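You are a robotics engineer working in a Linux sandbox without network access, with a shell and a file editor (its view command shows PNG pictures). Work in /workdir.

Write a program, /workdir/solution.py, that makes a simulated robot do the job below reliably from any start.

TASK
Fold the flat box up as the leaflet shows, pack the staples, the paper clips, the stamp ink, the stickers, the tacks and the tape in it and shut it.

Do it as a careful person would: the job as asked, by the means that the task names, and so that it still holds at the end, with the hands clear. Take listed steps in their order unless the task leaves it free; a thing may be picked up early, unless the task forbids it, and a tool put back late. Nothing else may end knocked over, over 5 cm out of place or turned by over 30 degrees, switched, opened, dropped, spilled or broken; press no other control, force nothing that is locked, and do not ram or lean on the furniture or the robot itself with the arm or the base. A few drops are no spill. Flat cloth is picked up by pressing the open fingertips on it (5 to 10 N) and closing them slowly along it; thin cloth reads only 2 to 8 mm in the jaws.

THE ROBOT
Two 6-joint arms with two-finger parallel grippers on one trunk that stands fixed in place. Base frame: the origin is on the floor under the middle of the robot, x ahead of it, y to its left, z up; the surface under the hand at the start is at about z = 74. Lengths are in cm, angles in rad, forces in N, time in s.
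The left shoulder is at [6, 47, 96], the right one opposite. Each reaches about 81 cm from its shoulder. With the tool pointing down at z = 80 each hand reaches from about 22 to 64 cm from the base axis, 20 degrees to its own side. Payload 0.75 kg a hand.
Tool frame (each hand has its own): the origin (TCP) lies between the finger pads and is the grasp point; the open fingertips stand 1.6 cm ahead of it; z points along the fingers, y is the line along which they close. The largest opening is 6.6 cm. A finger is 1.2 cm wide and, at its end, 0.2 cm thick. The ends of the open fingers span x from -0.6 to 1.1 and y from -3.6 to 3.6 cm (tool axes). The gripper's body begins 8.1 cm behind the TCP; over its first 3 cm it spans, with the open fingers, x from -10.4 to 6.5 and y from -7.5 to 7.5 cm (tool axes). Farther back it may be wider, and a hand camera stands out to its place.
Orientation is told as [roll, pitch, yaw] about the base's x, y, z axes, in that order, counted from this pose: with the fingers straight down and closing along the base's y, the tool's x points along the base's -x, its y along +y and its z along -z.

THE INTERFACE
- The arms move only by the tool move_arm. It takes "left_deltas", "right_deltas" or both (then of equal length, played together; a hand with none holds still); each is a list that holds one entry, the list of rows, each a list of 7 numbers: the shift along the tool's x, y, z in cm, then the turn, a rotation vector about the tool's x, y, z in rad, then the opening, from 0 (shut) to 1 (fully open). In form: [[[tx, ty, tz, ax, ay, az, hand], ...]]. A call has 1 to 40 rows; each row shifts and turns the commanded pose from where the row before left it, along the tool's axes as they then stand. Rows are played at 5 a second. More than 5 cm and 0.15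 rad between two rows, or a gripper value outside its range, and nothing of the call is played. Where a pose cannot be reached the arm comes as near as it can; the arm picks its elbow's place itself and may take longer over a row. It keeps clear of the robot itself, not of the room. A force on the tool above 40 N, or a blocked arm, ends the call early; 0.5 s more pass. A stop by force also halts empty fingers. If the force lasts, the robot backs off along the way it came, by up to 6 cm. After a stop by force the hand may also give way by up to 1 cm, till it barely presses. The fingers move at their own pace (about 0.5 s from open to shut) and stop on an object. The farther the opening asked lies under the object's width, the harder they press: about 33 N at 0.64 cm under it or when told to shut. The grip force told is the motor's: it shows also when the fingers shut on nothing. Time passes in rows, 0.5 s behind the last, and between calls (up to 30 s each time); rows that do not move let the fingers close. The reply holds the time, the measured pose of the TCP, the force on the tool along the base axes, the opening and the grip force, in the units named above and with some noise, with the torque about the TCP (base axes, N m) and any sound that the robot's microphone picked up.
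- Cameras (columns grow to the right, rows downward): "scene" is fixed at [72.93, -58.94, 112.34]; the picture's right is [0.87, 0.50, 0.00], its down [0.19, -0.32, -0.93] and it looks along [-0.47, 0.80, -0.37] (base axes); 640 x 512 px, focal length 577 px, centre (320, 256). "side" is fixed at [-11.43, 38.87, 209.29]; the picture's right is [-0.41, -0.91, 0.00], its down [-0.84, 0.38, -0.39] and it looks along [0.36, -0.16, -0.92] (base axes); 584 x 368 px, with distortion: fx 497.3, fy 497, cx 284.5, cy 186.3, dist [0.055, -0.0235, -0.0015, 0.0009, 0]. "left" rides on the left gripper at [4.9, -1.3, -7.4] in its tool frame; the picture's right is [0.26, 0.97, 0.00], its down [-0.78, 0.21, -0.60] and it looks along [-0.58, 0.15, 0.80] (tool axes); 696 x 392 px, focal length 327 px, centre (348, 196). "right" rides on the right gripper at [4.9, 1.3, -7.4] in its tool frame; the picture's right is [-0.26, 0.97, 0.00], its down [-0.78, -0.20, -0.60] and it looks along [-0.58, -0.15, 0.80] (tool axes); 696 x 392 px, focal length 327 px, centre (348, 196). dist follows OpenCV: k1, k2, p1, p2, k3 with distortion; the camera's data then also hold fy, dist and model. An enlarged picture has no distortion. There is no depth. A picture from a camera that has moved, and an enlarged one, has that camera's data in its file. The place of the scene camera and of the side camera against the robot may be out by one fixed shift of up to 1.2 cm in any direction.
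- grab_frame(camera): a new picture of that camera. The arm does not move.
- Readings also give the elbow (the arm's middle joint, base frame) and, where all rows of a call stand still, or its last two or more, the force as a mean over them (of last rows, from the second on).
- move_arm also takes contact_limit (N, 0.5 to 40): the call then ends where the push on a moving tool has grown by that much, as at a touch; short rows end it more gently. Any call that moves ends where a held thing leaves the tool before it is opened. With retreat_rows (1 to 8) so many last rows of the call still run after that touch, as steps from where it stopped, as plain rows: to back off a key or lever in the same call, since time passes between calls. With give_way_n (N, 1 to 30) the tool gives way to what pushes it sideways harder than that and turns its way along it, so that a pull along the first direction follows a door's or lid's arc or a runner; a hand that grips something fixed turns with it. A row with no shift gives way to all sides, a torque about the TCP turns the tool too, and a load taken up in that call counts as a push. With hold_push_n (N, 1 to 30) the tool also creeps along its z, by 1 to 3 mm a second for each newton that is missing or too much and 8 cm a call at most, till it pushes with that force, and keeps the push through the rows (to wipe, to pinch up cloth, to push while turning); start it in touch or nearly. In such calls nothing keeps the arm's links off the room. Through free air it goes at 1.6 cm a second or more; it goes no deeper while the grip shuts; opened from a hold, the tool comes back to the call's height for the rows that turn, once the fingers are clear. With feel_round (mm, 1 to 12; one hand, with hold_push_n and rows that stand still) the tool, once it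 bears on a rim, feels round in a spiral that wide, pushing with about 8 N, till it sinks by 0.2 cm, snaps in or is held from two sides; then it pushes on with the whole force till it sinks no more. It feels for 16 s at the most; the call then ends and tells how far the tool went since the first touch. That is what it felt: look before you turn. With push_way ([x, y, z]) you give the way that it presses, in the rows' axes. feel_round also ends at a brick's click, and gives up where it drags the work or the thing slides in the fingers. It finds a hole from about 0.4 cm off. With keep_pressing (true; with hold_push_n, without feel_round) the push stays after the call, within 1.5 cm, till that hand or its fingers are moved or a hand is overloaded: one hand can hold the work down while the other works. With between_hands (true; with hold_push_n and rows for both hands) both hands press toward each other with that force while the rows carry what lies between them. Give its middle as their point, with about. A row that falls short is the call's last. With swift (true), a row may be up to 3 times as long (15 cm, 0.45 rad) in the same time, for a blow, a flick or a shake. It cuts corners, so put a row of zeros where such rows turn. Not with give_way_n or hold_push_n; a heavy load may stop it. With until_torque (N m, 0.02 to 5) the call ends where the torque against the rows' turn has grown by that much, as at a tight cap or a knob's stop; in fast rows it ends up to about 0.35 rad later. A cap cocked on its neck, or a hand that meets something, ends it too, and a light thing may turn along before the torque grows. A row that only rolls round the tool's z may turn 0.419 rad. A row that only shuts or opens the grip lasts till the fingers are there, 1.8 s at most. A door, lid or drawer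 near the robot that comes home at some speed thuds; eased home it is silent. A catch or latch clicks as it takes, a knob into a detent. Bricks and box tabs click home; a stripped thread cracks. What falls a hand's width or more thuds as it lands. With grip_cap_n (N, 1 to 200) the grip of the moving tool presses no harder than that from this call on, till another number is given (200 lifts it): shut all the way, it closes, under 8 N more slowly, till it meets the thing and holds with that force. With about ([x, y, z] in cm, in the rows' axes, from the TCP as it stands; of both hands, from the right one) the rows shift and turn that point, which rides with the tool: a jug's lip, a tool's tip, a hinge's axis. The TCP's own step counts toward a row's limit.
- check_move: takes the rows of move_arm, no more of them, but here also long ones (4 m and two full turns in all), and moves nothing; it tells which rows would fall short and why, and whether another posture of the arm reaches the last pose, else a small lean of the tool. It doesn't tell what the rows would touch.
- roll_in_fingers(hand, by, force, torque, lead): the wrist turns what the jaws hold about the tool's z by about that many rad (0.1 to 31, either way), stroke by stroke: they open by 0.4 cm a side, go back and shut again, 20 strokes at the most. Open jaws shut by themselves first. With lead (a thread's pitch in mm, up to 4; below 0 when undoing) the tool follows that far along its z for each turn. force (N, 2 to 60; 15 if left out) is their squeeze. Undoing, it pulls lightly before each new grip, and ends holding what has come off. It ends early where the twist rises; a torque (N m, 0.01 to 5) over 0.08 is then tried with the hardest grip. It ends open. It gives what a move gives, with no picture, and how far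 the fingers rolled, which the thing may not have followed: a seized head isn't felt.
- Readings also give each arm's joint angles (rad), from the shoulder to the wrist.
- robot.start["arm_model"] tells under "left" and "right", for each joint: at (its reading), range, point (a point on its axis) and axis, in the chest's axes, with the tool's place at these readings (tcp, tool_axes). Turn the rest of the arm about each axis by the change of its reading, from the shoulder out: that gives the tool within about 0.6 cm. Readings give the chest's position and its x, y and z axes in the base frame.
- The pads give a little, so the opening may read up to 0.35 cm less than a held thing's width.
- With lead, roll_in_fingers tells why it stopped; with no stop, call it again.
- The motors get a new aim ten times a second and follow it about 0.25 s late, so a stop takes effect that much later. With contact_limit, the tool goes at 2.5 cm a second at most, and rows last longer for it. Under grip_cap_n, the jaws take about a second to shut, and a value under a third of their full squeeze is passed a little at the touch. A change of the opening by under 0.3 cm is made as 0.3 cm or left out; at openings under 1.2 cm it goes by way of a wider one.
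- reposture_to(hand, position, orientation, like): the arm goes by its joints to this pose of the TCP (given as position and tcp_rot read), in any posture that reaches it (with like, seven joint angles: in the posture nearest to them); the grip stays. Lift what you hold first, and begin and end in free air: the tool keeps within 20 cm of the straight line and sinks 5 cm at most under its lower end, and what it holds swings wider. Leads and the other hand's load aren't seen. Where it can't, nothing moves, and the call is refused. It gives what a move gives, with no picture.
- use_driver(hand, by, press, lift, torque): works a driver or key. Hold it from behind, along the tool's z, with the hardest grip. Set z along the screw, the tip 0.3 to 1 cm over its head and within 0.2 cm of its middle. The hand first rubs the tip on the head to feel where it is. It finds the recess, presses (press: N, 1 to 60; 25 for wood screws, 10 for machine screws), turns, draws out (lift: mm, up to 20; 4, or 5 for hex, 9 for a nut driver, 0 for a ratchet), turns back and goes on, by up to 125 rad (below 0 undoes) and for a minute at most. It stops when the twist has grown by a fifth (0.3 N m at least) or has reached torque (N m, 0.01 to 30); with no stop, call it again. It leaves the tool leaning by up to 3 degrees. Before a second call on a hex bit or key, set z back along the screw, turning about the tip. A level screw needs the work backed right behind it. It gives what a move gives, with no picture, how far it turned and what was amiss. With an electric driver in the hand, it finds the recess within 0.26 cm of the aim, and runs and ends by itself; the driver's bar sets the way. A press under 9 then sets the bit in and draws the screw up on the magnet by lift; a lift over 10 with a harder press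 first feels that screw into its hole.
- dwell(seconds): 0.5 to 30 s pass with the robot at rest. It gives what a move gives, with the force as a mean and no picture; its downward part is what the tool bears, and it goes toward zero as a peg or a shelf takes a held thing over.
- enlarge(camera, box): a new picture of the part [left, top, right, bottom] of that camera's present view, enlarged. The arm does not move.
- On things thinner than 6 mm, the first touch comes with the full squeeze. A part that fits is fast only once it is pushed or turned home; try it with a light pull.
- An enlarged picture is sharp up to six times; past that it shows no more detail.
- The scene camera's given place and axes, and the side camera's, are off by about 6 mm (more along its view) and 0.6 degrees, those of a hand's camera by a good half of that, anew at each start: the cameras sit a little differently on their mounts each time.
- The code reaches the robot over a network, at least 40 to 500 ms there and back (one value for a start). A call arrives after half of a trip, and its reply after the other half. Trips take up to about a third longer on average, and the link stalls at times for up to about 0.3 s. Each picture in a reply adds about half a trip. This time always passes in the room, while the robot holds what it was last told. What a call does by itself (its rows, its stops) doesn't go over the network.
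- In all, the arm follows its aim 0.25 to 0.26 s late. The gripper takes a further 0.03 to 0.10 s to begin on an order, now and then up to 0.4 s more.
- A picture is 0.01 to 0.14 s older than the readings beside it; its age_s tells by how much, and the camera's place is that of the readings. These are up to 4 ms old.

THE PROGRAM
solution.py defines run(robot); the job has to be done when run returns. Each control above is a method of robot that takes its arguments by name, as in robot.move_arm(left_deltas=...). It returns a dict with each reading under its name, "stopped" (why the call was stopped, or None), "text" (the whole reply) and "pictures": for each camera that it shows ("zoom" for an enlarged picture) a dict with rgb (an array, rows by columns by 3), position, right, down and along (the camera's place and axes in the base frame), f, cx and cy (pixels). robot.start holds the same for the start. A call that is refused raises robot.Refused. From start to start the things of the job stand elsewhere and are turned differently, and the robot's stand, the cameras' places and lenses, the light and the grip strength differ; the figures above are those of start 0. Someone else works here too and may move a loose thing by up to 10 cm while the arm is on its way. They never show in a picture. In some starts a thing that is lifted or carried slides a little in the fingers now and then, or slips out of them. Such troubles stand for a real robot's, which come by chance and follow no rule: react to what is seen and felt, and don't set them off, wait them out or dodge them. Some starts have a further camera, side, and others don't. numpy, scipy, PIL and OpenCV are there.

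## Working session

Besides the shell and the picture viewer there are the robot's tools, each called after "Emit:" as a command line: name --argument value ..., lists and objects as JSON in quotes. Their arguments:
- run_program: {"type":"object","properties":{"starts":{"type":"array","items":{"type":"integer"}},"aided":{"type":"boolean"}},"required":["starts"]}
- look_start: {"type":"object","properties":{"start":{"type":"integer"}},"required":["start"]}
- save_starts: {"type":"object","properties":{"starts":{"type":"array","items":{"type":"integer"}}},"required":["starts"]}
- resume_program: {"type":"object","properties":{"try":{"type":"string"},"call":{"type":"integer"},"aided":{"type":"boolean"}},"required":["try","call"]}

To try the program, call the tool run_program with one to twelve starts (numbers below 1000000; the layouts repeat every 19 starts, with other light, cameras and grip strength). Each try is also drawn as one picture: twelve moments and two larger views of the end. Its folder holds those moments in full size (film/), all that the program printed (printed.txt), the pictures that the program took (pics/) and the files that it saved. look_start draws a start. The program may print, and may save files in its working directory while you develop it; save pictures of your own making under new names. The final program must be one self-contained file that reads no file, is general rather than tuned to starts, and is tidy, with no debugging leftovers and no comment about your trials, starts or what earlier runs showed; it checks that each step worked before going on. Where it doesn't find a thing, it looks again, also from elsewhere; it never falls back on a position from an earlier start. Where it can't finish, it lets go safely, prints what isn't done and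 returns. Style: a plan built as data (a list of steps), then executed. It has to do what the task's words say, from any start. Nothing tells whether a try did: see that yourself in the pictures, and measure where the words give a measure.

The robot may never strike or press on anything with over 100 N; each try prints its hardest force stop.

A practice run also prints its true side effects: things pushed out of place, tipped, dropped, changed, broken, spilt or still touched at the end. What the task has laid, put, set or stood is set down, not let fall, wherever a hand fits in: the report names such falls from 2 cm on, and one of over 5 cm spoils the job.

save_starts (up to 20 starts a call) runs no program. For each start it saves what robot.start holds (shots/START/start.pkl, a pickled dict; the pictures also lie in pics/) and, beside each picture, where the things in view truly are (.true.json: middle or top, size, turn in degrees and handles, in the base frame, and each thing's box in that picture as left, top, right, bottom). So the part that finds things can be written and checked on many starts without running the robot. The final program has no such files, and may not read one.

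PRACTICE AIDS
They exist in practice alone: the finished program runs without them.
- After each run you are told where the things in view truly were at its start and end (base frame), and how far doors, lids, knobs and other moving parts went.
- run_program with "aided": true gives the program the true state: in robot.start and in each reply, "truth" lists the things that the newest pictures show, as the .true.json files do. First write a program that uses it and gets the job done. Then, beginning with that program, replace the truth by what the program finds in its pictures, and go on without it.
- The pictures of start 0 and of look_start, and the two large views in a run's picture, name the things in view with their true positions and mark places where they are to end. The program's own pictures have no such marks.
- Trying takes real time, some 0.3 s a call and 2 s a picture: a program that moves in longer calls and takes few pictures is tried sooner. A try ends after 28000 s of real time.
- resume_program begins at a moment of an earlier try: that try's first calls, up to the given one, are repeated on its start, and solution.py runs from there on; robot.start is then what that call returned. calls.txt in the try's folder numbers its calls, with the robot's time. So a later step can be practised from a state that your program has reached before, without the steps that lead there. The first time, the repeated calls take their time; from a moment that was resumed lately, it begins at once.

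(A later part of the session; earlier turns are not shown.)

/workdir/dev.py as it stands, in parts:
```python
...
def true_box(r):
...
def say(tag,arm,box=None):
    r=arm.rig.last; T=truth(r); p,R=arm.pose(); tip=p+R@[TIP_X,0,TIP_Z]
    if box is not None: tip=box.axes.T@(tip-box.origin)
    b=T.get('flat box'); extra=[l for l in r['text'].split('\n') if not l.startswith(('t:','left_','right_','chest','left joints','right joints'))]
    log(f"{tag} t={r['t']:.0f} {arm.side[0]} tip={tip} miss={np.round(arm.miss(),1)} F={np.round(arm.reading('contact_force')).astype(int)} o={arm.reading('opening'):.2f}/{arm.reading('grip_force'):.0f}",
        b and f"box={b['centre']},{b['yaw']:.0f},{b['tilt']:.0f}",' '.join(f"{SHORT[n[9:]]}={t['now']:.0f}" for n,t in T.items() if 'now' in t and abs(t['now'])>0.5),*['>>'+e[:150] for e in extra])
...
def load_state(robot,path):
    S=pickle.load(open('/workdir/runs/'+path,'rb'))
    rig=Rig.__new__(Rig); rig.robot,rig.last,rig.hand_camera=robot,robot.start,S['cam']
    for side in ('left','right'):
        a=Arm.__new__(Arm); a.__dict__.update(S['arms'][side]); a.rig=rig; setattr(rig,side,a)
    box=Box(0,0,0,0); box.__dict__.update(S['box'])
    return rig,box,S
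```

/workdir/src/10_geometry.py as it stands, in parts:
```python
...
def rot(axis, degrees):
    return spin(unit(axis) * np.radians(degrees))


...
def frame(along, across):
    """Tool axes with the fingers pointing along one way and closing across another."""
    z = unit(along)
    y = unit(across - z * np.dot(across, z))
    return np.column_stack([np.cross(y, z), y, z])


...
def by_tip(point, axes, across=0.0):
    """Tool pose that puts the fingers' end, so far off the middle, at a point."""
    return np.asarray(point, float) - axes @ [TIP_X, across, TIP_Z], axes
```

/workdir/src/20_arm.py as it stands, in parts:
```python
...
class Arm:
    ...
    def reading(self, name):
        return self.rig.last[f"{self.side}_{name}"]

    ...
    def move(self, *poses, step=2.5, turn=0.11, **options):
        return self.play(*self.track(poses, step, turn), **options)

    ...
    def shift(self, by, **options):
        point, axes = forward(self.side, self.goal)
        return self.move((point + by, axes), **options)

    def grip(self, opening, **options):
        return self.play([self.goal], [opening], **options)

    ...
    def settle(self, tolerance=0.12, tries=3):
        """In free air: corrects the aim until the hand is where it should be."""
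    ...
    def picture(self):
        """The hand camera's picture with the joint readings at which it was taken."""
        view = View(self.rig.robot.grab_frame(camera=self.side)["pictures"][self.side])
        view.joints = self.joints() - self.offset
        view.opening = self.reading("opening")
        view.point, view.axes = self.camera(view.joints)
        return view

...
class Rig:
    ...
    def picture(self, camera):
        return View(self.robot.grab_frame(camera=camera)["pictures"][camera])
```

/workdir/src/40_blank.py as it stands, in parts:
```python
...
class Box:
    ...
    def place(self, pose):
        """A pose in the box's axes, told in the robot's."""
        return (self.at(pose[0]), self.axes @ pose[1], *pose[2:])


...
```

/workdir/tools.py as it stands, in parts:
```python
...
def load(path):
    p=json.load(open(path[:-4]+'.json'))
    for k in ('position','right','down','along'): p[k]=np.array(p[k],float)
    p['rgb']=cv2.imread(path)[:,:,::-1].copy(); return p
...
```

View /workdir/tmp/a.png

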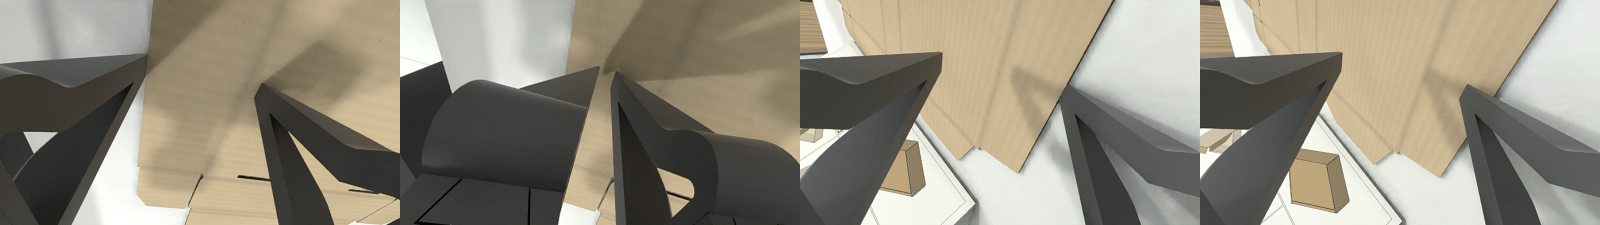

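```bash
cd /workdir && ls && cat src/10_geometry.py src/20_arm.py
```

```text
build.sh
dev.py
exp.py
kit.py
last.sh
model.py
pics
runs
shots
solution.py
src
start0
tmp
tools.py
vis0.py
import cv2
import numpy as np
from scipy import ndimage
from scipy.optimize import least_squares
from scipy.spatial.transform import Rotation

# ---------------------------------------------------------------- geometry

X, Y, Z = np.eye(3)
DOWN = np.diag([-1.0, 1.0, -1.0])


def unit(v):
    v = np.asarray(v, float)
    return v / np.linalg.norm(v)


def spin(vector):
    """Rotation matrix of a rotation vector."""
    x, y, z = vector
    angle = (x * x + y * y + z * z) ** 0.5
    if angle < 1e-9:
        return np.eye(3)
    k = np.array([[0, -z, y], [z, 0, -x], [-y, x, 0]]) / angle
    return np.eye(3) + np.sin(angle) * k + (1 - np.cos(angle)) * k @ k


def rot(axis, degrees):
    return spin(unit(axis) * np.radians(degrees))


def turn_of(matrix):
    return Rotation.from_matrix(matrix).as_rotvec()


def frame(along, across):
    """Tool axes with the fingers pointing along one way and closing across another."""
    z = unit(along)
    y = unit(across - z * np.dot(across, z))
    return np.column_stack([np.cross(y, z), y, z])


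# ---------------------------------------------------------------- the arms' kinematics

SHOULDER = {"left": np.array([6.0, 47.0, 96.0]), "right": np.array([6.0, -47.0, 96.0])}
HANDED = {"left": -1, "right": 1}
UPPER_ARM, FOREARM, HAND, CROOK = 30.594, 30.0, 19.97, 0.1974
LOWEST = np.array([-3.054, -1.815, 0.035, -3.054, -1.833, -3.054])
HIGHEST = np.array([3.054, 1.222, 3.107, 3.054, 2.199, 3.054])
FLANGE = np.array([[0.0, 0.0, 1.0], [0.0, 1.0, 0.0], [-1.0, 0.0, 0.0]])
TIP_X, TIP_Z, SPAN = 0.38, 1.55, 6.6


def links(side, q):
    """Tool point, tool axes, elbow and wrist at the joint angles q."""
    s = HANDED[side]
    axes = spin(Z * s * q[0]) @ spin(Y * q[1])
    elbow = SHOULDER[side] + axes @ [6.0, 0.0, 30.0]
    axes = axes @ spin(Y * (q[2] - np.pi / 2))
    wrist = elbow + axes[:, 0] * FOREARM
    axes = axes @ spin(X * s * q[3]) @ spin(Y * q[4]) @ spin(X * s * q[5]) @ FLANGE
    return wrist + HAND * axes[:, 2], axes, elbow, wrist


def forward(side, q):
    return links(side, q)[:2]


def postures(side, point, axes):
    """Both sets of joint angles that give a tool pose; none where it is too far."""
    s = HANDED[side]
    w = point - HAND * axes[:, 2] - SHOULDER[side]
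    far = np.linalg.norm(w)
    if not 5 < far < UPPER_ARM + FOREARM - 0.02:
        return []
    waist = np.arctan2(w[1], w[0])
    lift = np.arccos(w[2] / far) - np.arccos((UPPER_ARM ** 2 + far ** 2 - FOREARM ** 2) / (2 * UPPER_ARM * far))
    bend = np.pi - np.arccos((UPPER_ARM ** 2 + FOREARM ** 2 - far ** 2) / (2 * UPPER_ARM * FOREARM))
    m = (spin(Z * waist) @ spin(Y * (lift + bend - np.pi / 2))).T @ axes @ FLANGE.T
    pitch = np.arccos(np.clip(m[0, 0], -1, 1))
    return [np.array([s * waist, lift - CROOK, bend + CROOK, s * np.arctan2(k * m[1, 0], -k * m[2, 0]),
                      k * pitch, s * np.arctan2(k * m[0, 1], k * m[0, 2])]) for k in (1, -1)]


def nearest_posture(side, point, axes, like):
    found = postures(side, point, axes)
    return min(found, key=lambda q: np.abs(q - like).sum()) if found else None


def within_limits(q, margin=0.0):
    return q is not None and bool(np.all(q > LOWEST + margin) and np.all(q < HIGHEST - margin))


def by_tip(point, axes, across=0.0):
    """Tool pose that puts the fingers' end, so far off the middle, at a point."""
    return np.asarray(point, float) - axes @ [TIP_X, across, TIP_Z], axes


# ---------------------------------------------------------------- moving an arm

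class Trouble(Exception):
    """A step did not work out."""


class Arm:
    """One arm, moved in true coordinates: joint offsets, sag and friction are made up for."""

    def __init__(self, rig, side):
        self.rig, self.side = rig, side
        self.offset = np.zeros(6)
        self.mount = np.zeros(6)
        self.trim = np.zeros(6)
        self.way = np.zeros(6)
        self.opening = SPAN
        self.aim = self.read()
        self.goal = self.joints()

    def reading(self, name):
        return self.rig.last[f"{self.side}_{name}"]

    def read(self):
        axes = Rotation.from_euler("xyz", self.reading("tcp_rot")).as_matrix() @ DOWN
        return np.array(self.reading("position"), float), axes

    def joints(self):
        return np.delete(np.array(self.reading("joint angles"), float), 2) + self.offset

    def pose(self):
        return forward(self.side, self.joints())

    def lag(self, q, way):
        """How far the joints stay behind their aim, under gravity and friction."""
        point, _, elbow, wrist = links(self.side, q)
        out = [np.hypot(*(p - SHOULDER[self.side])[:2]) for p in (elbow, wrist, point)]
        load = 0.105 * out[0] + 0.08 * out[1] + 0.035 * out[2]
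        sag = np.array([0, 2.3 * load, 5, 0, 0, 0])
        friction = np.array([5, 5 + 1.05 * load, 8, 3, 2.5, 5])
        return (way * friction - sag) / 1000 - self.trim

    def rows(self, joint_path, openings):
        """The rows that take the arm through these true joint angles."""
        rows = []
        for q, opening in zip(joint_path, openings):
            self.way = np.clip(self.way + (q - self.goal) / 0.002, -1, 1)
            point, axes = forward(self.side, np.clip(q - self.offset + self.lag(q, self.way), LOWEST + 0.003, HIGHEST - 0.003))
            shift, turn = point - self.aim[0], turn_of(self.aim[1].T @ axes)
            parts = int(max(np.linalg.norm(shift) / 4.9, np.linalg.norm(turn) / 0.148)) + 1
            for part in range(parts):
                now = self.aim[1] @ spin(turn * part / parts)
                rows.append([*map(float, now.T @ shift / parts), *map(float, turn / parts), float(np.clip(opening / SPAN, 0, 1))])
            self.aim, self.goal, self.opening = (point, axes), q, opening
        return rows

    def track(self, poses, step, turn):
        """Joint angles and openings along straight lines through poses (point, axes[, opening])."""
        q, opening = self.goal, self.opening
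        point, axes = forward(self.side, q)
        path, openings = [], []
        for pose in poses:
            wide = pose[2] if len(pose) > 2 else opening
            shift, twist = pose[0] - point, turn_of(axes.T @ pose[1])
            parts = int(max(np.linalg.norm(shift) / step, np.linalg.norm(twist) / turn) - 1e-6) + 1
            for share in np.arange(1, parts + 1) / parts:
                q = nearest_posture(self.side, point + share * shift, axes @ spin(share * twist), q)
                if not within_limits(q):
                    raise Trouble(f"the {self.side} hand cannot reach {np.round(pose[0])}")
                path.append(q)
                openings.append(opening + share * (wide - opening))
            point, axes, opening = pose[0], pose[1], wide
        return path, openings

    def play(self, path, openings, **options):
        return self.rig.play({self: self.rows(path, openings)}, **options)

    def move(self, *poses, step=2.5, turn=0.11, **options):
        return self.play(*self.track(poses, step, turn), **options)

    def swing(self, q, opening=None):
        """Goes to joint angles by the straight way in joint space."""
        opening = self.opening if opening is None else opening
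        path, last = [], forward(self.side, self.goal)
        for share in np.linspace(0, 1, 121)[1:]:
            here = self.goal + share * (q - self.goal)
            point, axes = forward(self.side, here)
            if share == 1 or np.linalg.norm(point - last[0]) > 3.2 or np.linalg.norm(turn_of(last[1].T @ axes)) > 0.105:
                path.append(here)
                last = point, axes
        return self.play(path, [opening] * len(path))

    def shift(self, by, **options):
        point, axes = forward(self.side, self.goal)
        return self.move((point + by, axes), **options)

    def grip(self, opening, **options):
        return self.play([self.goal], [opening], **options)

    def miss(self):
        return self.pose()[0] - forward(self.side, self.goal)[0]

    def settle(self, tolerance=0.12, tries=3):
        """In free air: corrects the aim until the hand is where it should be."""
        for _ in range(tries):
            wanted = self.goal - self.joints()
            if np.linalg.norm(self.miss()) < tolerance and np.abs(wanted).max() < 0.012:
                break
            self.trim -= np.clip(wanted, -0.03, 0.03)
            self.way = np.where(np.abs(wanted) > 0.003, np.sign(wanted), self.way)
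            self.play([self.goal], [self.opening])

    def resync(self):
        """After a stop the aim is where the arm has got to."""
        self.goal, self.aim, self.way = self.joints(), self.read(), np.zeros(6)

    def picture(self):
        """The hand camera's picture with the joint readings at which it was taken."""
        view = View(self.rig.robot.grab_frame(camera=self.side)["pictures"][self.side])
        view.joints = self.joints() - self.offset
        view.opening = self.reading("opening")
        view.point, view.axes = self.camera(view.joints)
        return view

    def camera(self, joints, offset=None, mount=None):
        offset = self.offset if offset is None else offset
        mount = self.mount if mount is None else mount
        point, axes = forward(self.side, joints + offset)
        place, turned = self.rig.hand_camera[self.side]
        return point + axes @ (place + mount[:3]), axes @ spin(mount[3:]) @ turned


class Rig:
    """The robot, its newest readings and its two arms."""

    def __init__(self, robot):
        self.robot, self.last = robot, robot.start
        self.left, self.right = Arm(self, "left"), Arm(self, "right")
        self.hand_camera = {}
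        for arm in (self.left, self.right):
            view, (point, axes) = View(robot.start["pictures"][arm.side]), arm.read()
            self.hand_camera[arm.side] = axes.T @ (view.point - point), axes.T @ view.axes

    def play(self, rows, **options):
        """Plays rows of one or both arms; tells whether all of them were reached."""
        count = max(len(r) for r in rows.values())
        for arm, own in rows.items():
            own += [[0.0] * 6 + [own[-1][6]]] * (count - len(own))
        for first in range(0, count, 40):
            deltas = {f"{arm.side}_deltas": [own[first:first + 40]] for arm, own in rows.items()}
            self.last = self.robot.move_arm(**deltas, **options)
            if self.last["stopped"] or "out of reach" in self.last["text"]:
                for arm in rows:
                    arm.resync()
                return False
        return True

    def picture(self, camera):
        return View(self.robot.grab_frame(camera=camera)["pictures"][camera])
```

```bash
cd /workdir && cat src/30_view.py src/40_blank.py dev.py exp.py build.sh last.sh tools.py; ls runs
```

```text
# ---------------------------------------------------------------- pictures

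class View:
    """A picture and the camera that took it."""

    def __init__(self, picture):
        self.rgb = np.asarray(picture["rgb"])
        self.point = np.array(picture["position"], float)
        u, _, v = np.linalg.svd(np.column_stack([picture[k] for k in ("right", "down", "along")]))
        self.axes = u @ v
        self.focal = np.array([picture["f"], picture.get("fy") or picture["f"]], float)
        self.centre = np.array([picture["cx"], picture["cy"]], float) - 0.5
        self.dist = np.zeros(5) if picture.get("dist") is None else np.resize(np.array(picture["dist"], float), 5)
        smooth = cv2.GaussianBlur(self.rgb.astype(np.float32), (0, 0), 0.8)
        total = smooth.sum(2)
        self.light = total / np.percentile(total, 90)
        self.warmth = (smooth[..., 0] - smooth[..., 2]) / (total + 10)

    def project(self, points, camera=None):
        point, axes = camera or (self.point, self.axes)
        local = (points - point) @ axes
        flat = local[..., :2] / np.maximum(local[..., 2:], 0.5)
        if self.dist.any():
            k1, k2, p1, p2, k3 = self.dist
            x, y = flat[..., 0], flat[..., 1]
            r2 = np.minimum(x * x + y * y, 1.0)
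            k = 1 + r2 * (k1 + r2 * (k2 + r2 * k3))
            flat = np.stack([x * k + 2 * p1 * x * y + p2 * (r2 + 2 * x * x), y * k + p1 * (r2 + 2 * y * y) + 2 * p2 * x * y], -1)
        return flat * self.focal + self.centre

    def sample(self, image, pixels):
        return ndimage.map_coordinates(image, [pixels[..., 1], pixels[..., 0]], order=1, cval=np.nan)

    def ahead(self, points):
        return (points - self.point) @ self.axes[:, 2] > 2


# ---------------------------------------------------------------- the box

# The box's own axes: x across it (to its right side), y from the front wall to the lid, z up,
# from the middle of its underside. Each panel: its parent, a point and the way of its crease, its outline.
CARD = 0.3


def mirrored(half):
    return half + [(-x, y) for x, y in half[::-1]]


PANELS = {
    "base": (None, None, None, mirrored([(10.15, -8.65), (10.15, 8.65)])),
    "front wall": ("base", (0, -8.65), (-1, 0), mirrored([(10.3, -14.05), (10.3, -8.65)])),
    "wall top": ("front wall", (0, -14.05), (-1, 0), mirrored([(9.9, -14.65), (9.9, -14.05)])),
    "inner wall": ("wall top", (0, -14.65), (-1, 0),
                   mirrored([(3.8, -19.8), (4.0, -20.1), (7.2, -20.1), (7.4, -19.8), (9.6, -19.8), (9.9, -14.65)])),
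    "back wall": ("base", (0, 8.65), (1, 0), mirrored([(10.2, 8.65), (10.2, 14.05)])),
    "lid": ("back wall", (0, 14.05), (1, 0), mirrored([(9.8, 14.05), (9.8, 30.45)])),
    "lid flap": ("lid", (0, 30.45), (1, 0), mirrored([(9.25, 30.45), (8.1, 34.95)])),
}
SIDE = [(10.15, -8.4), (15.5, -8.4), (15.5, 8.4), (10.15, 8.4)]
EAR = [(10.45, 8.4), (15.3, 8.4), (15.3, 12.4), (14.35, 14.36), (10.45, 14.36)]
WING = [(9.8, 14.7), (10.6, 14.9), (11.6, 15.5), (12.5, 16.5), (13.5, 18), (14.25, 19.65), (14.25, 28), (9.8, 29.75)]
for hand, s in HANDED.items():
    PANELS[f"{hand} side"] = ("base", (s * 10.15, 0), (0, -s), [(s * x, y) for x, y in SIDE][::s])
    PANELS[f"{hand} lid wing"] = ("lid", (s * 9.7, 0), (0, -s), [(s * x, y) for x, y in WING][::s])
    for end, t in (("front", -1), ("back", 1)):
        PANELS[f"{hand} {end} ear"] = (f"{hand} side", (0, t * 8.25), (t, 0), [(s * x, t * y) for x, y in EAR][::s * t])


def blank_outline(step=0.6):
    """Points along the flat blank's rim, and their outward normals."""
    shapes = [np.array(panel[3], np.float32) for panel in PANELS.values()]
    points, normals = [], []
    for shape in shapes:
        for a, b in zip(shape, np.roll(shape, -1, 0)):
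            length = np.linalg.norm(b - a)
            count = int(length / step) if length > 0.8 else 0
            normal = np.array([b[1] - a[1], a[0] - b[0]]) / length
            for share in (np.arange(count) + 0.5) / max(count, 1):
                point = a + share * (b - a)
                if all(cv2.pointPolygonTest(other, tuple(map(float, point + normal * out)), False) < 0
                       for other in shapes for out in (0.15, 0.5, 0.8)):
                    points.append([*point, CARD])
                    normals.append([*normal, 0])
    return np.array(points), np.array(normals)


RIM, RIM_NORMALS = blank_outline()


class Box:
    """Where the box stands and how far each crease is bent."""

    def __init__(self, x, y, z, yaw):
        self.origin, self.yaw = np.array([x, y, z], float), yaw
        self.bend = dict.fromkeys(list(PANELS)[1:], 0.0)

    @property
    def axes(self):
        return rot(Z, self.yaw)

    def at(self, *point):
        return self.origin + np.squeeze(np.array(point, float)) @ self.axes.T

    def place(self, pose):
        """A pose in the box's axes, told in the robot's."""
        return (self.at(pose[0]), self.axes @ pose[1], *pose[2:])


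def rim_matches(view, points, normals, camera, reach):
    """Where the card ends in a picture near each given rim point: which were found, pixels, pixel normals."""
    pixels = view.project(points, camera)
    way = view.project(points + 0.1 * normals, camera) - pixels
    way /= np.linalg.norm(way, axis=1)[:, None] + 1e-9
    steps = np.arange(-reach - 4, reach + 4.01, 0.5)
    line = pixels[:, None] + steps[:, None] * way[:, None]
    warmth, light = view.sample(view.warmth, line), view.sample(view.light, line)
    drop = np.nan_to_num((warmth[:, 4:-12] - warmth[:, 12:-4]) * (np.minimum(light[:, :-16], light[:, 16:]) > 0.42))
    best, rows = drop.argmax(1), np.arange(len(points))
    near = best[:, None] + 7 + np.arange(-4, 5)
    weight = np.clip(np.nan_to_num(warmth[:, :-2] - warmth[:, 2:])[rows[:, None], near], 0, None) ** 2 + 1e-12
    along = (steps[near + 1] * weight).sum(1) / weight.sum(1)
    found = (drop[rows, best] > 0.06) & ((points - camera[0]) @ camera[1][:, 2] > 3)
    return found, pixels + along[:, None] * way, way


def lock_on_blank(view, box):
    """Matches the blank's rim in a hand camera's picture whose place is known only roughly."""
    points, normals = box.at(RIM), RIM_NORMALS @ box.axes.T
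    change = np.zeros(6)

    def camera(x):
        return view.point + x[:3], spin(x[3:]) @ view.axes

    for reach in (45, 30, 20, 12, 6, 4):
        found, pixels, way = rim_matches(view, points, normals, camera(change), reach)

        def misfit(x):
            gaps = ((view.project(points[found], camera(x)) - pixels[found]) * way[found]).sum(1)
            return np.r_[gaps, x[:3] * 0.5, x[3:] * 5]

        change = least_squares(misfit, change, loss="cauchy", f_scale=max(0.5, reach / 6)).x
    good = np.flatnonzero(found)[np.abs(misfit(change)[:-6]) < 0.8]
    return RIM[good], pixels[good], way[good]


def calibrate(arm, box, matches, box_is_known):
    """Finds the arm's joint offsets and camera mount, and the blank's place, from matched rims."""
    start = np.r_[arm.offset, arm.mount, box.origin, box.yaw]
    firm = 100.0 if box_is_known else 0.0
    spread = np.r_[0.02, 0.015, 0.015, 0.05, 0.05, 0.05, [0.3] * 3, [0.006] * 3]

    def misfit(x):
        blank = Box(*x[12:])
        gaps = [((view.project(blank.at(rim), arm.camera(view.joints, x[:6], x[6:12])) - pixels) * way).sum(1)
                for view, (rim, pixels, way) in matches]
        return np.r_[np.concatenate(gaps) * 0.3, x[:12] / spread, (x[12:] - start[12:]) * (firm + np.array([0.05, 0.05, 3, 0.05]))]

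    x = least_squares(misfit, start, loss="soft_l1", f_scale=1.0, x_scale=np.r_[spread, 1, 1, 1, 1]).x
    arm.goal = arm.goal + x[:6] - arm.offset
    arm.offset, arm.mount, box.origin, box.yaw = x[:6], x[6:12], x[12:15], x[15]
    return np.median(np.abs(misfit(x)[:-16])) / 0.3


# ---- dev helpers
import pickle, time
np.set_printoptions(precision=2,suppress=True,linewidth=220)
def log(*a):
    with open('log.txt','a') as f: print(*a,file=f)
TRUTH={}
SHORT={'front wall':'FW','wall top':'WT','inner wall':'IW','back wall':'BW','lid':'LID','lid flap':'FLAP','left side':'LS','right side':'RS','left front ear':'LFE','right front ear':'RFE','left back ear':'LBE','right back ear':'RBE','left lid wing':'LW','right lid wing':'RW'}
def truth(r):
    for t in r.get('truth') or []: TRUTH[t['name']]=t
    return {t['name']:t for t in r.get('truth') or []}
def true_box(r):
    truth(r); t=TRUTH['flat box']; yaw=t['yaw']
    ps=[(t2['pivot'],PANELS[n[9:]][1]) for n,t2 in truth(r).items() if n[9:] in ('front wall','back wall','left side','right side') ]
    if ps and abs(t['tilt'])<2:
        ys=[]
        for P,p in ps:
            d=np.array(P[:2])-t['centre'][:2]; ys.append((np.degrees(np.arctan2(d[1],d[0])-np.arctan2(p[1],p[0]))-yaw+180)%360-180)
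        yaw+=np.clip(np.mean(ys),-0.5,0.5)
    b=Box(t['centre'][0],t['centre'][1],74.0,yaw)
    for n,t2 in TRUTH.items():
        if 'now' in t2: b.bend[n[9:]]=t2['now']
    return b
def say(tag,arm,box=None):
    r=arm.rig.last; T=truth(r); p,R=arm.pose(); tip=p+R@[TIP_X,0,TIP_Z]
    if box is not None: tip=box.axes.T@(tip-box.origin)
    b=T.get('flat box'); extra=[l for l in r['text'].split('\n') if not l.startswith(('t:','left_','right_','chest','left joints','right joints'))]
    log(f"{tag} t={r['t']:.0f} {arm.side[0]} tip={tip} miss={np.round(arm.miss(),1)} F={np.round(arm.reading('contact_force')).astype(int)} o={arm.reading('opening'):.2f}/{arm.reading('grip_force'):.0f}",
        b and f"box={b['centre']},{b['yaw']:.0f},{b['tilt']:.0f}",' '.join(f"{SHORT[n[9:]]}={t['now']:.0f}" for n,t in T.items() if 'now' in t and abs(t['now'])>0.5),*['>>'+e[:150] for e in extra])
def zoom(rig,cam,P,half):
    v=View(rig.robot.start['pictures'][cam]); u=v.project(np.array(P,float)); H,W=v.rgb.shape[:2]
    w=half*v.focal[0]/((np.array(P)-v.point)@v.axes[:,2]); h=w*H/W
    u=np.clip(u,[w,h],[W-w,H-h])
    return rig.robot.enlarge(camera=cam,box=[int(max(0,u[0]-w)),int(max(0,u[1]-h)),int(min(W,u[0]+w)),int(min(H,u[1]+h))])['pictures']['zoom']['rgb']
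def save_state(rig,name='state.pkl',**more):
    pickle.dump(dict(arms={a.side:{k:v for k,v in a.__dict__.items() if k!='rig'} for a in (rig.left,rig.right)},cam=rig.hand_camera,**more),open(name,'wb'))
def load_state(robot,path):
    S=pickle.load(open('/workdir/runs/'+path,'rb'))
    rig=Rig.__new__(Rig); rig.robot,rig.last,rig.hand_camera=robot,robot.start,S['cam']
    for side in ('left','right'):
        a=Arm.__new__(Arm); a.__dict__.update(S['arms'][side]); a.rig=rig; setattr(rig,side,a)
    box=Box(0,0,0,0); box.__dict__.update(S['box'])
    return rig,box,S
def run(robot):
    rig,box,S=load_state(robot,'010_start11/state.pkl'); L=rig.left; box.origin[2]+=0.1
    tb0=true_box(robot.start); d0=box.origin-tb0.origin; y0=box.yaw-tb0.yaw
    def sync():
        tb=true_box(rig.last); box.origin=tb.origin+d0; box.yaw=tb.yaw+y0
    A=lambda a: rot(Y,a)@frame(-Z,X)
    G=lambda P,a,y: box.place(by_tip(P,A(a),y))
    o=6.0
    L.move(G((-9.9,0,3),-3,o/2)+(o,),grip_cap_n=200); L.move(G((-9.9,0,0.8),-3,o/2),step=1); L.settle(); say('above',L,box)
    L.move(G((-9.9,0,0.4),-3,o/2),step=0.4); L.settle(0.06); say('low',L,box)
    L.move(G((-9.3,0,0.4),-3,o/2),step=0.3); say('in',L,box)
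    L.move(G((-9.3,0,0.15),-3,o/2),step=0.3); say('press',L,box); L.picture()
    L.grip(0,grip_cap_n=8); say('close',L,box)
    for a in (3,10,20,30):
        L.move(G((-9.3,0,0.1),a,o/2),turn=0.05); say(f'tilt {a}',L,box)
        if a in (10,): L.picture()
    L.grip(6.6,grip_cap_n=200); say('open',L,box)
    L.shift([0,0,8]); say('up',L,box); sync()
    # free wedge at the lid flap
    A=lambda a: rot(X,-a)@frame(-Z,Y)
    L.move(G((0,37,8),45,3.3)); L.move(G((0,36,1),45,3.3));L.settle(); say('above',L,box)
    for v,z in ((36,-0.1),(35,-0.1),(34,-0.1),(33,-0.1),(32,0.5),(31,1.5)):
        L.move(G((0,v,z),45,3.3),step=0.5); say(f'wedge {v} {z}',L,box)
        if v in (34,31): L.picture()
    L.shift([0,0,8]); say('up',L,box); sync()
#!/bin/bash
cd /workdir; cat src/*.py dev.py exp.py > solution.py; python3 -c "import solution"
#!/bin/bash
# usage: last.sh [cols] [width] -> prints log of the newest run and makes tmp/a.png of its pictures
d=$(ls -d /workdir/runs/* | tail -1); echo $d; cut -c1-260 $d/log.txt; cat $d/printed.txt | tail -15
python3 - $d $1 $2 <<'P'
import sys; sys.path.insert(0,'/workdir')
from tools import *
fs=[f for f in sorted(glob.glob(sys.argv[1]+'/pics/*.png')) if '/000_' not in f]
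if fs: sheet([bright(cv2.imread(f)) for f in fs],int(sys.argv[2]) if len(sys.argv)>2 else 3,int(sys.argv[3]) if len(sys.argv)>3 else 480)
P
import json, cv2, numpy as np, glob, sys, os
sys.path.insert(0,'/workdir')
def load(path):
    p=json.load(open(path[:-4]+'.json'))
    for k in ('position','right','down','along'): p[k]=np.array(p[k],float)
    p['rgb']=cv2.imread(path)[:,:,::-1].copy(); return p
def bright(im,g=0.7):
    im=im.astype(float); im=im/np.percentile(im,99.5); return (np.clip(im,0,1)**g*255).astype('uint8')
def sheet(ims,cols,w,out='/workdir/tmp/a.png'):
    ims=[cv2.resize(i,(w,int(w*i.shape[0]/i.shape[1])),interpolation=cv2.INTER_AREA if w<i.shape[1] else cv2.INTER_CUBIC) for i in ims]
    while len(ims)%cols: ims.append(np.zeros_like(ims[-1]))
    rows=[]
    for i in range(0,len(ims),cols):
        h=max(j.shape[0] for j in ims[i:i+cols])
        rows.append(np.hstack([cv2.copyMakeBorder(j,0,h-j.shape[0],0,0,0) for j in ims[i:i+cols]]))
    cv2.imwrite(out,np.vstack(rows))
002_start13
003_start11
004_start11
005_start11
006_start2
007_start13
008_start11
009_start13
010_start11
011_start11
012_start11
```

View /workdir/start0/pics/000_scene.png

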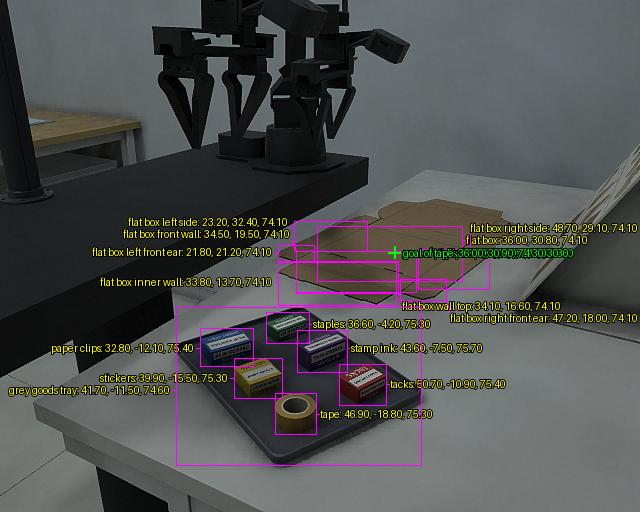

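```bash
cd /workdir && cat runs/012_start11/log.txt | cut -c1-220; python3 - <<'P'
import json,glob
f=glob.glob('shots/11/pics/*scene*.true.json')+glob.glob('shots/11/*scene*.true.json')
print(f)
T=json.load(open(f[0]))
for t in (T if isinstance(T,list) else T.get('things',T)): print(t)
P
```

```text
above t=48 l tip=[-12.89  -0.11   0.59] miss=[-0.  -0.1 -0.1] F=[0 1 0] o=5.96/0 box=[42.7, 23.6, 74.1],-3,0 
low t=51 l tip=[-12.92   0.01   0.22] miss=[-0.  0. -0.] F=[0 1 0] o=5.96/0 box=[42.7, 23.6, 74.1],-3,0 
in t=52 l tip=[-12.38  -0.02   0.21] miss=[-0.1 -0.  -0. ] F=[-2  1  0] o=5.96/0 box=[42.8, 23.6, 74.2],-3,0 
press t=53 l tip=[-12.1   -0.13   0.15] miss=[ 0.2 -0.1  0.2] F=[-2  1  4] o=5.99/1 box=[43.0, 23.6, 74.2],-3,0 
close t=59 l tip=[-12.08  -0.18   0.1 ] miss=[ 0.2 -0.2  0.1] F=[-2  1  4] o=4.66/6 box=[43.7, 23.7, 74.1],-2,0 
tilt 3 t=61 l tip=[-12.13  -0.2    0.4 ] miss=[ 0.1 -0.2  0.1] F=[-1  0  1] o=3.29/0 box=[43.7, 23.7, 74.1],-2,0 
tilt 10 t=63 l tip=[-12.2   -0.17   0.66] miss=[ 0.  -0.2  0. ] F=[-2  0  0] o=1.22/0 box=[43.6, 23.7, 74.2],-2,0 
tilt 20 t=65 l tip=[-12.04  -0.08   1.12] miss=[ 0.1 -0.1 -0. ] F=[-1  1  1] o=0.07/0 box=[43.6, 23.7, 74.2],-2,0 
tilt 30 t=66 l tip=[-11.77  -0.02   1.6 ] miss=[ 0.1 -0.  -0. ] F=[-2  2  0] o=0.07/0 box=[43.6, 23.7, 74.2],-2,0 
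open t=68 l tip=[-11.98  -0.18   1.99] miss=[-0.1 -0.2  0.4] F=[-5  2 12] o=6.47/0 box=[44.0, 23.6, 74.1],-2,0 
up t=69 l tip=[-11.92   0.06   9.67] miss=[-0.   0.1  0.1] F=[-1  0 -1] o=6.59/0 box=[44.1, 23.6, 74.1],-2,0 
above t=78 l tip=[-0.01 33.54  3.25] miss=[-0.  -0.1 -0.1] F=[-2 -1  1] o=6.59/0 box=[44.1, 23.6, 74.1],-2,0 
wedge 36 -0.1 t=79 l tip=[ 0.04 33.63  2.64] miss=[ 0.  -0.   0.4] F=[-6 -2  8] o=6.51/0 box=[44.1, 23.6, 74.1],-2,0 
wedge 35 -0.1 t=80 l tip=[ 0.04 33.41  2.65] miss=[0.  0.7 0.4] F=[2 4 1] o=6.59/0 box=[44.1, 23.6, 74.1],-2,0 
wedge 34 -0.1 t=82 l tip=[ 0.12 32.52  2.68] miss=[0.1 0.8 0.5] F=[0 5 2] o=6.59/0 box=[44.1, 23.6, 74.1],-2,0 
wedge 33 -0.1 t=84 l tip=[ 0.13 30.87  2.6 ] miss=[0.1 0.2 0.4] F=[2 1 1] o=6.59/0 box=[44.1, 22.0, 74.2],-1,0 
wedge 32 0.5 t=85 l tip=[-0.03 29.87  2.96] miss=[-0.   0.2  0.1] F=[ 1  2 -2] o=6.59/0 box=[44.1, 21.2, 74.1],-1,0 
wedge 31 1.5 t=87 l tip=[-0.03 28.87  3.93] miss=[-0.   0.2  0.1] F=[ 2  1 -1] o=6.59/0 box=[44.1, 21.2, 74.2],-1,0 
up t=89 l tip=[-0.04 28.77 12.11] miss=[-0.   0.1  0.3] F=[ 0  1 -2] o=6.59/0 box=[44.1, 21.2, 74.2],-1,0 
['shots/11/pics/000_scene.true.json']
{'name': 'flat box', 'centre': [42.7, 23.6, 74.1], 'size': [20.3, 17.3, 0.3], 'yaw': -3.0, 'tilt': 0, 'foot_top_z': [74.0, 74.3], 'box': [164, 256, 334, 329]}
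{'name': 'staples', 'centre': [33.3, -20.1, 75.3], 'size': [5.0, 2.8, 1.8], 'yaw': -22.0, 'tilt': 0, 'foot_top_z': [74.4, 76.2], 'box': [471, 382, 523, 422]}
{'name': 'flat box inside', 'top': [42.7, 23.8, 74.3], 'size': [17.6, 13.6], 'yaw': -3.0}
{'name': 'paper clips', 'centre': [41.3, -23.9, 75.4], 'size': [5.4, 3.6, 2.0], 'yaw': -29.0, 'tilt': 0, 'foot_top_z': [74.4, 76.4], 'box': [524, 359, 584, 399]}
{'name': 'stamp ink', 'centre': [36.6, -13.1, 75.7], 'size': [5.6, 2.6, 2.6], 'yaw': -23.0, 'tilt': 0, 'foot_top_z': [74.4, 77.0], 'box': [425, 346, 476, 387]}
{'name': 'stickers', 'centre': [44.6, -16.8, 75.3], 'size': [4.0, 4.0, 1.8], 'yaw': -27.0, 'tilt': 0, 'foot_top_z': [74.4, 76.2], 'box': [482, 333, 529, 367]}
{'name': 'tacks', 'centre': [39.9, -6.0, 75.4], 'size': [4.2, 3.2, 2.0], 'yaw': -20.0, 'tilt': 0, 'foot_top_z': [74.4, 76.4], 'box': [391, 325, 432, 357]}
{'name': 'tape', 'centre': [47.9, -9.7, 75.3], 'size': [4.2, 4.0, 1.8], 'yaw': -28.0, 'tilt': 0, 'foot_top_z': [74.4, 76.2], 'box': [448, 312, 480, 338]}
{'name': 'grey goods tray', 'centre': [40.6, -14.9, 74.6], 'size': [19.0, 25.0, 1.2], 'yaw': -25.0, 'tilt': 0, 'foot_top_z': [74.0, 75.2], 'box': [361, 305, 613, 437]}
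{'name': 'flat box left front ear', 'centre': [29.3, 13.0, 74.1], 'handles': [[30.3, 10.7, 74.1]], 'moves': 'turns', 'axis': [-1.0, 0.05, 0.0], 'pivot': [29.4, 16.0, 74.1], 'now': -0.0, 'shut_open': [90.0, 0.0], 'box': [233, 328, 274, 346]}
{'name': 'flat box inner wall', 'centre': [41.8, 6.4, 74.1], 'handles': [[41.7, 4.6, 74.1]], 'moves': 'turns', 'axis': [-1.0, 0.05, 0.0], 'pivot': [41.9, 9.0, 74.1], 'now': -0.0, 'shut_open': [90.0, 0.0], 'box': [279, 290, 391, 352]}
{'name': 'flat box wall top', 'centre': [41.9, 9.3, 74.1], 'moves': 'turns', 'axis': [-1.0, 0.05, 0.0], 'pivot': [42.0, 9.7, 74.1], 'now': -0.0, 'shut_open': [90.0, 0.0], 'box': [276, 289, 363, 341]}
{'name': 'flat box front wall', 'centre': [42.1, 12.3, 74.1], 'moves': 'turns', 'axis': [-1.0, 0.05, 0.0], 'pivot': [42.2, 14.9, 74.1], 'now': -0.0, 'shut_open': [90.0, 0.0], 'box': [245, 280, 363, 341]}
{'name': 'flat box left side', 'centre': [29.9, 24.3, 74.1], 'moves': 'turns', 'axis': [0.05, 1.0, 0.0], 'pivot': [32.6, 24.1, 74.1], 'now': 0.0, 'shut_open': [90.0, 0.0], 'box': [151, 296, 244, 333]}
{'name': 'flat box right front ear', 'centre': [54.9, 11.7, 74.1], 'handles': [[54.3, 9.4, 74.1]], 'moves': 'turns', 'axis': [-1.0, 0.05, 0.0], 'pivot': [55.1, 14.6, 74.1], 'now': -0.0, 'shut_open': [90.0, 0.0], 'box': [334, 269, 378, 289]}
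{'name': 'flat box left back ear', 'centre': [30.5, 35.5, 74.1], 'handles': [[31.7, 37.7, 74.1]], 'moves': 'turns', 'axis': [1.0, -0.05, 0.0], 'pivot': [30.3, 32.6, 74.1], 'now': 0.0, 'shut_open': [90.0, 0.0], 'box': [123, 287, 163, 303]}
```

```bash
cd /workdir && cat > exp.py <<'E'
def run(robot):
    rig,box,S=load_state(robot,'010_start11/state.pkl'); L=rig.left; box.origin[2]+=0.1
    tb0=true_box(robot.start); d0=box.origin-tb0.origin; y0=box.yaw-tb0.yaw
    def sync():
        tb=true_box(rig.last); box.origin=tb.origin+d0; box.yaw=tb.yaw+y0
    A=lambda a: rot(Y,a)@frame(-Z,X)
    G=lambda P,a,y: box.place(by_tip(P,A(a),y))
    o=6.0; t0=-1.5
    L.move(G((-9.9,0,3),t0,o/2)+(o,),grip_cap_n=200); L.move(G((-9.9,0,0.8),t0,o/2),step=1); L.settle(); say('above',L,box)
    L.move(G((-9.9,0,0.4),t0,o/2),step=0.4); L.settle(0.06); say('low',L,box)
    L.move(G((-9.3,0,0.35),t0,o/2),step=0.3); say('in',L,box)
    L.move(G((-9.3,0,-0.2),t0,o/2),step=0.3); say('press',L,box); L.picture()
    L.grip(0,grip_cap_n=5); say('close',L,box)
    o2=L.reading('opening'); P=(-9.3-(o-o2)/2,0,-0.2)
    for a in (2,6,12,20,30,40,50):
        L.move(G(P,a,o2/2),turn=0.05); say(f'tilt {a}',L,box)
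        if a in (6,30): L.picture()
    L.grip(6.6,grip_cap_n=200); say('open',L,box)
    L.shift([0,0,8]); say('up',L,box); sync()
    robot.dwell(seconds=5); L.shift([0,0,1]); say('later',L,box); rig.picture('scene')
E
./build.sh
```

```text
(no output)
```

Emit:
resume_program --try "010_start11" --call 25 --aided true

```text
start 11: the program ran to its end; ended at 83 s after 27 calls; force stops 0; side effects: none; picture: runs/013_start11/film.png
truly, at the start (base frame, cm): flat box middle [42.7, 23.6, 74.1], turned -3.0 degrees; staples middle [33.3, -20.1, 75.3], turned -22.0 degrees; flat box inside top [42.7, 23.8, 74.3], turned -3.0 degrees; paper clips middle [41.3, -23.9, 75.4], turned -29.0 degrees; stamp ink middle [36.6, -13.1, 75.7], turned -23.0 degrees; stickers middle [44.6, -16.8, 75.3], turned -27.0 degrees; tacks middle [39.9, -6.0, 75.4], turned -20.0 degrees; tape middle [47.9, -9.7, 75.3], turned -28.0 degrees; grey goods tray middle [40.6, -14.9, 74.6], turned -25.0 degrees; flat box left front ear middle [29.3, 13.0, 74.1], turned to -0.0 degrees (shut 90.0, open 0.0); flat box inner wall middle [41.8, 6.4, 74.1], turned to -0.0 degrees (shut 90.0, open 0.0); flat box wall top middle [41.9, 9.3, 74.1], turned to -0.0 degrees (shut 90.0, open 0.0); flat box front wall middle [42.1, 12.3, 74.1], turned to -0.0 degrees (shut 90.0, open 0.0); flat box left side middle [29.9, 24.3, 74.1], turned to 0.0 degrees (shut 90.0, open 0.0); flat box right front ear middle [54.9, 11.7, 74.1], turned to -0.0 degrees (shut 90.0, open 0.0); flat box left back ear middle [30.5, 35.5, 74.1], turned to 0.0 degrees (shut 90.0, open 0.0)
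truly, at the end (base frame, cm): flat box middle [42.5, 23.3, 74.2], turned -4.0 degrees; staples middle [33.3, -20.1, 75.3], turned -22.0 degrees; flat box inside top [42.5, 23.5, 74.3], turned -4.0 degrees; paper clips middle [41.3, -23.9, 75.4], turned -29.0 degrees; stamp ink middle [36.6, -13.1, 75.7], turned -23.0 degrees; stickers middle [44.6, -16.8, 75.3], turned -27.0 degrees; tacks middle [39.9, -6.0, 75.4], turned -20.0 degrees; tape middle [47.9, -9.7, 75.3], turned -28.0 degrees; flat box left side middle [29.7, 24.1, 74.2], turned to 0.1 degrees (shut 90.0, open 0.0); flat box left front ear middle [29.0, 12.9, 74.2], turned to 0.0 degrees (shut 90.0, open 0.0); flat box left back ear middle [30.4, 35.4, 74.2], turned to 0.1 degrees (shut 90.0, open 0.0); flat box front wall middle [41.8, 12.0, 74.2], turned to 0.1 degrees (shut 90.0, open 0.0); flat box back wall middle [43.2, 34.6, 74.2], turned to -0.0 degrees (shut 90.0, open 0.0); flat box wall top middle [41.6, 9.0, 74.2], turned to -0.0 degrees (shut 90.0, open 0.0); flat box inner wall middle [41.4, 6.1, 74.2], turned to -0.0 degrees (shut 90.0, open 0.0); flat box right side middle [55.3, 22.5, 74.2], turned to 0.0 degrees (shut 90.0, open 0.0)
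truly, parts that move: flat box left front ear turns from 90 (shut) to 0 (open) degrees: -0 at the start, -0 to -0 on the way, 0 at the end; flat box inner wall turns from 90 (shut) to 0 (open) degrees: -0 at the start, -0 to -0 on the way, -0 at the end; flat box wall top turns from 90 (shut) to 0 (open) degrees: -0 at the start, -0 to -0 on the way, -0 at the end; flat box front wall turns from 90 (shut) to 0 (open) degrees: -0 at the start, -0 to 0.2 on the way, 0.1 at the end; flat box left side turns from 90 (shut) to 0 (open) degrees: 0 at the start, 0 to 8.3 on the way, 0.1 at the end; flat box right front ear turns from 90 (shut) to 0 (open) degrees: -0 at the start, -0 to -0 on the way, 0 at the end; flat box left back ear turns from 90 (shut) to 0 (open) degrees: 0 at the start, 0 to 0.1 on the way, 0.1 at the end; flat box back wall turns from 90 (shut) to 0 (open) degrees: 0 at the start, 0 to 0 on the way, -0 at the end
```

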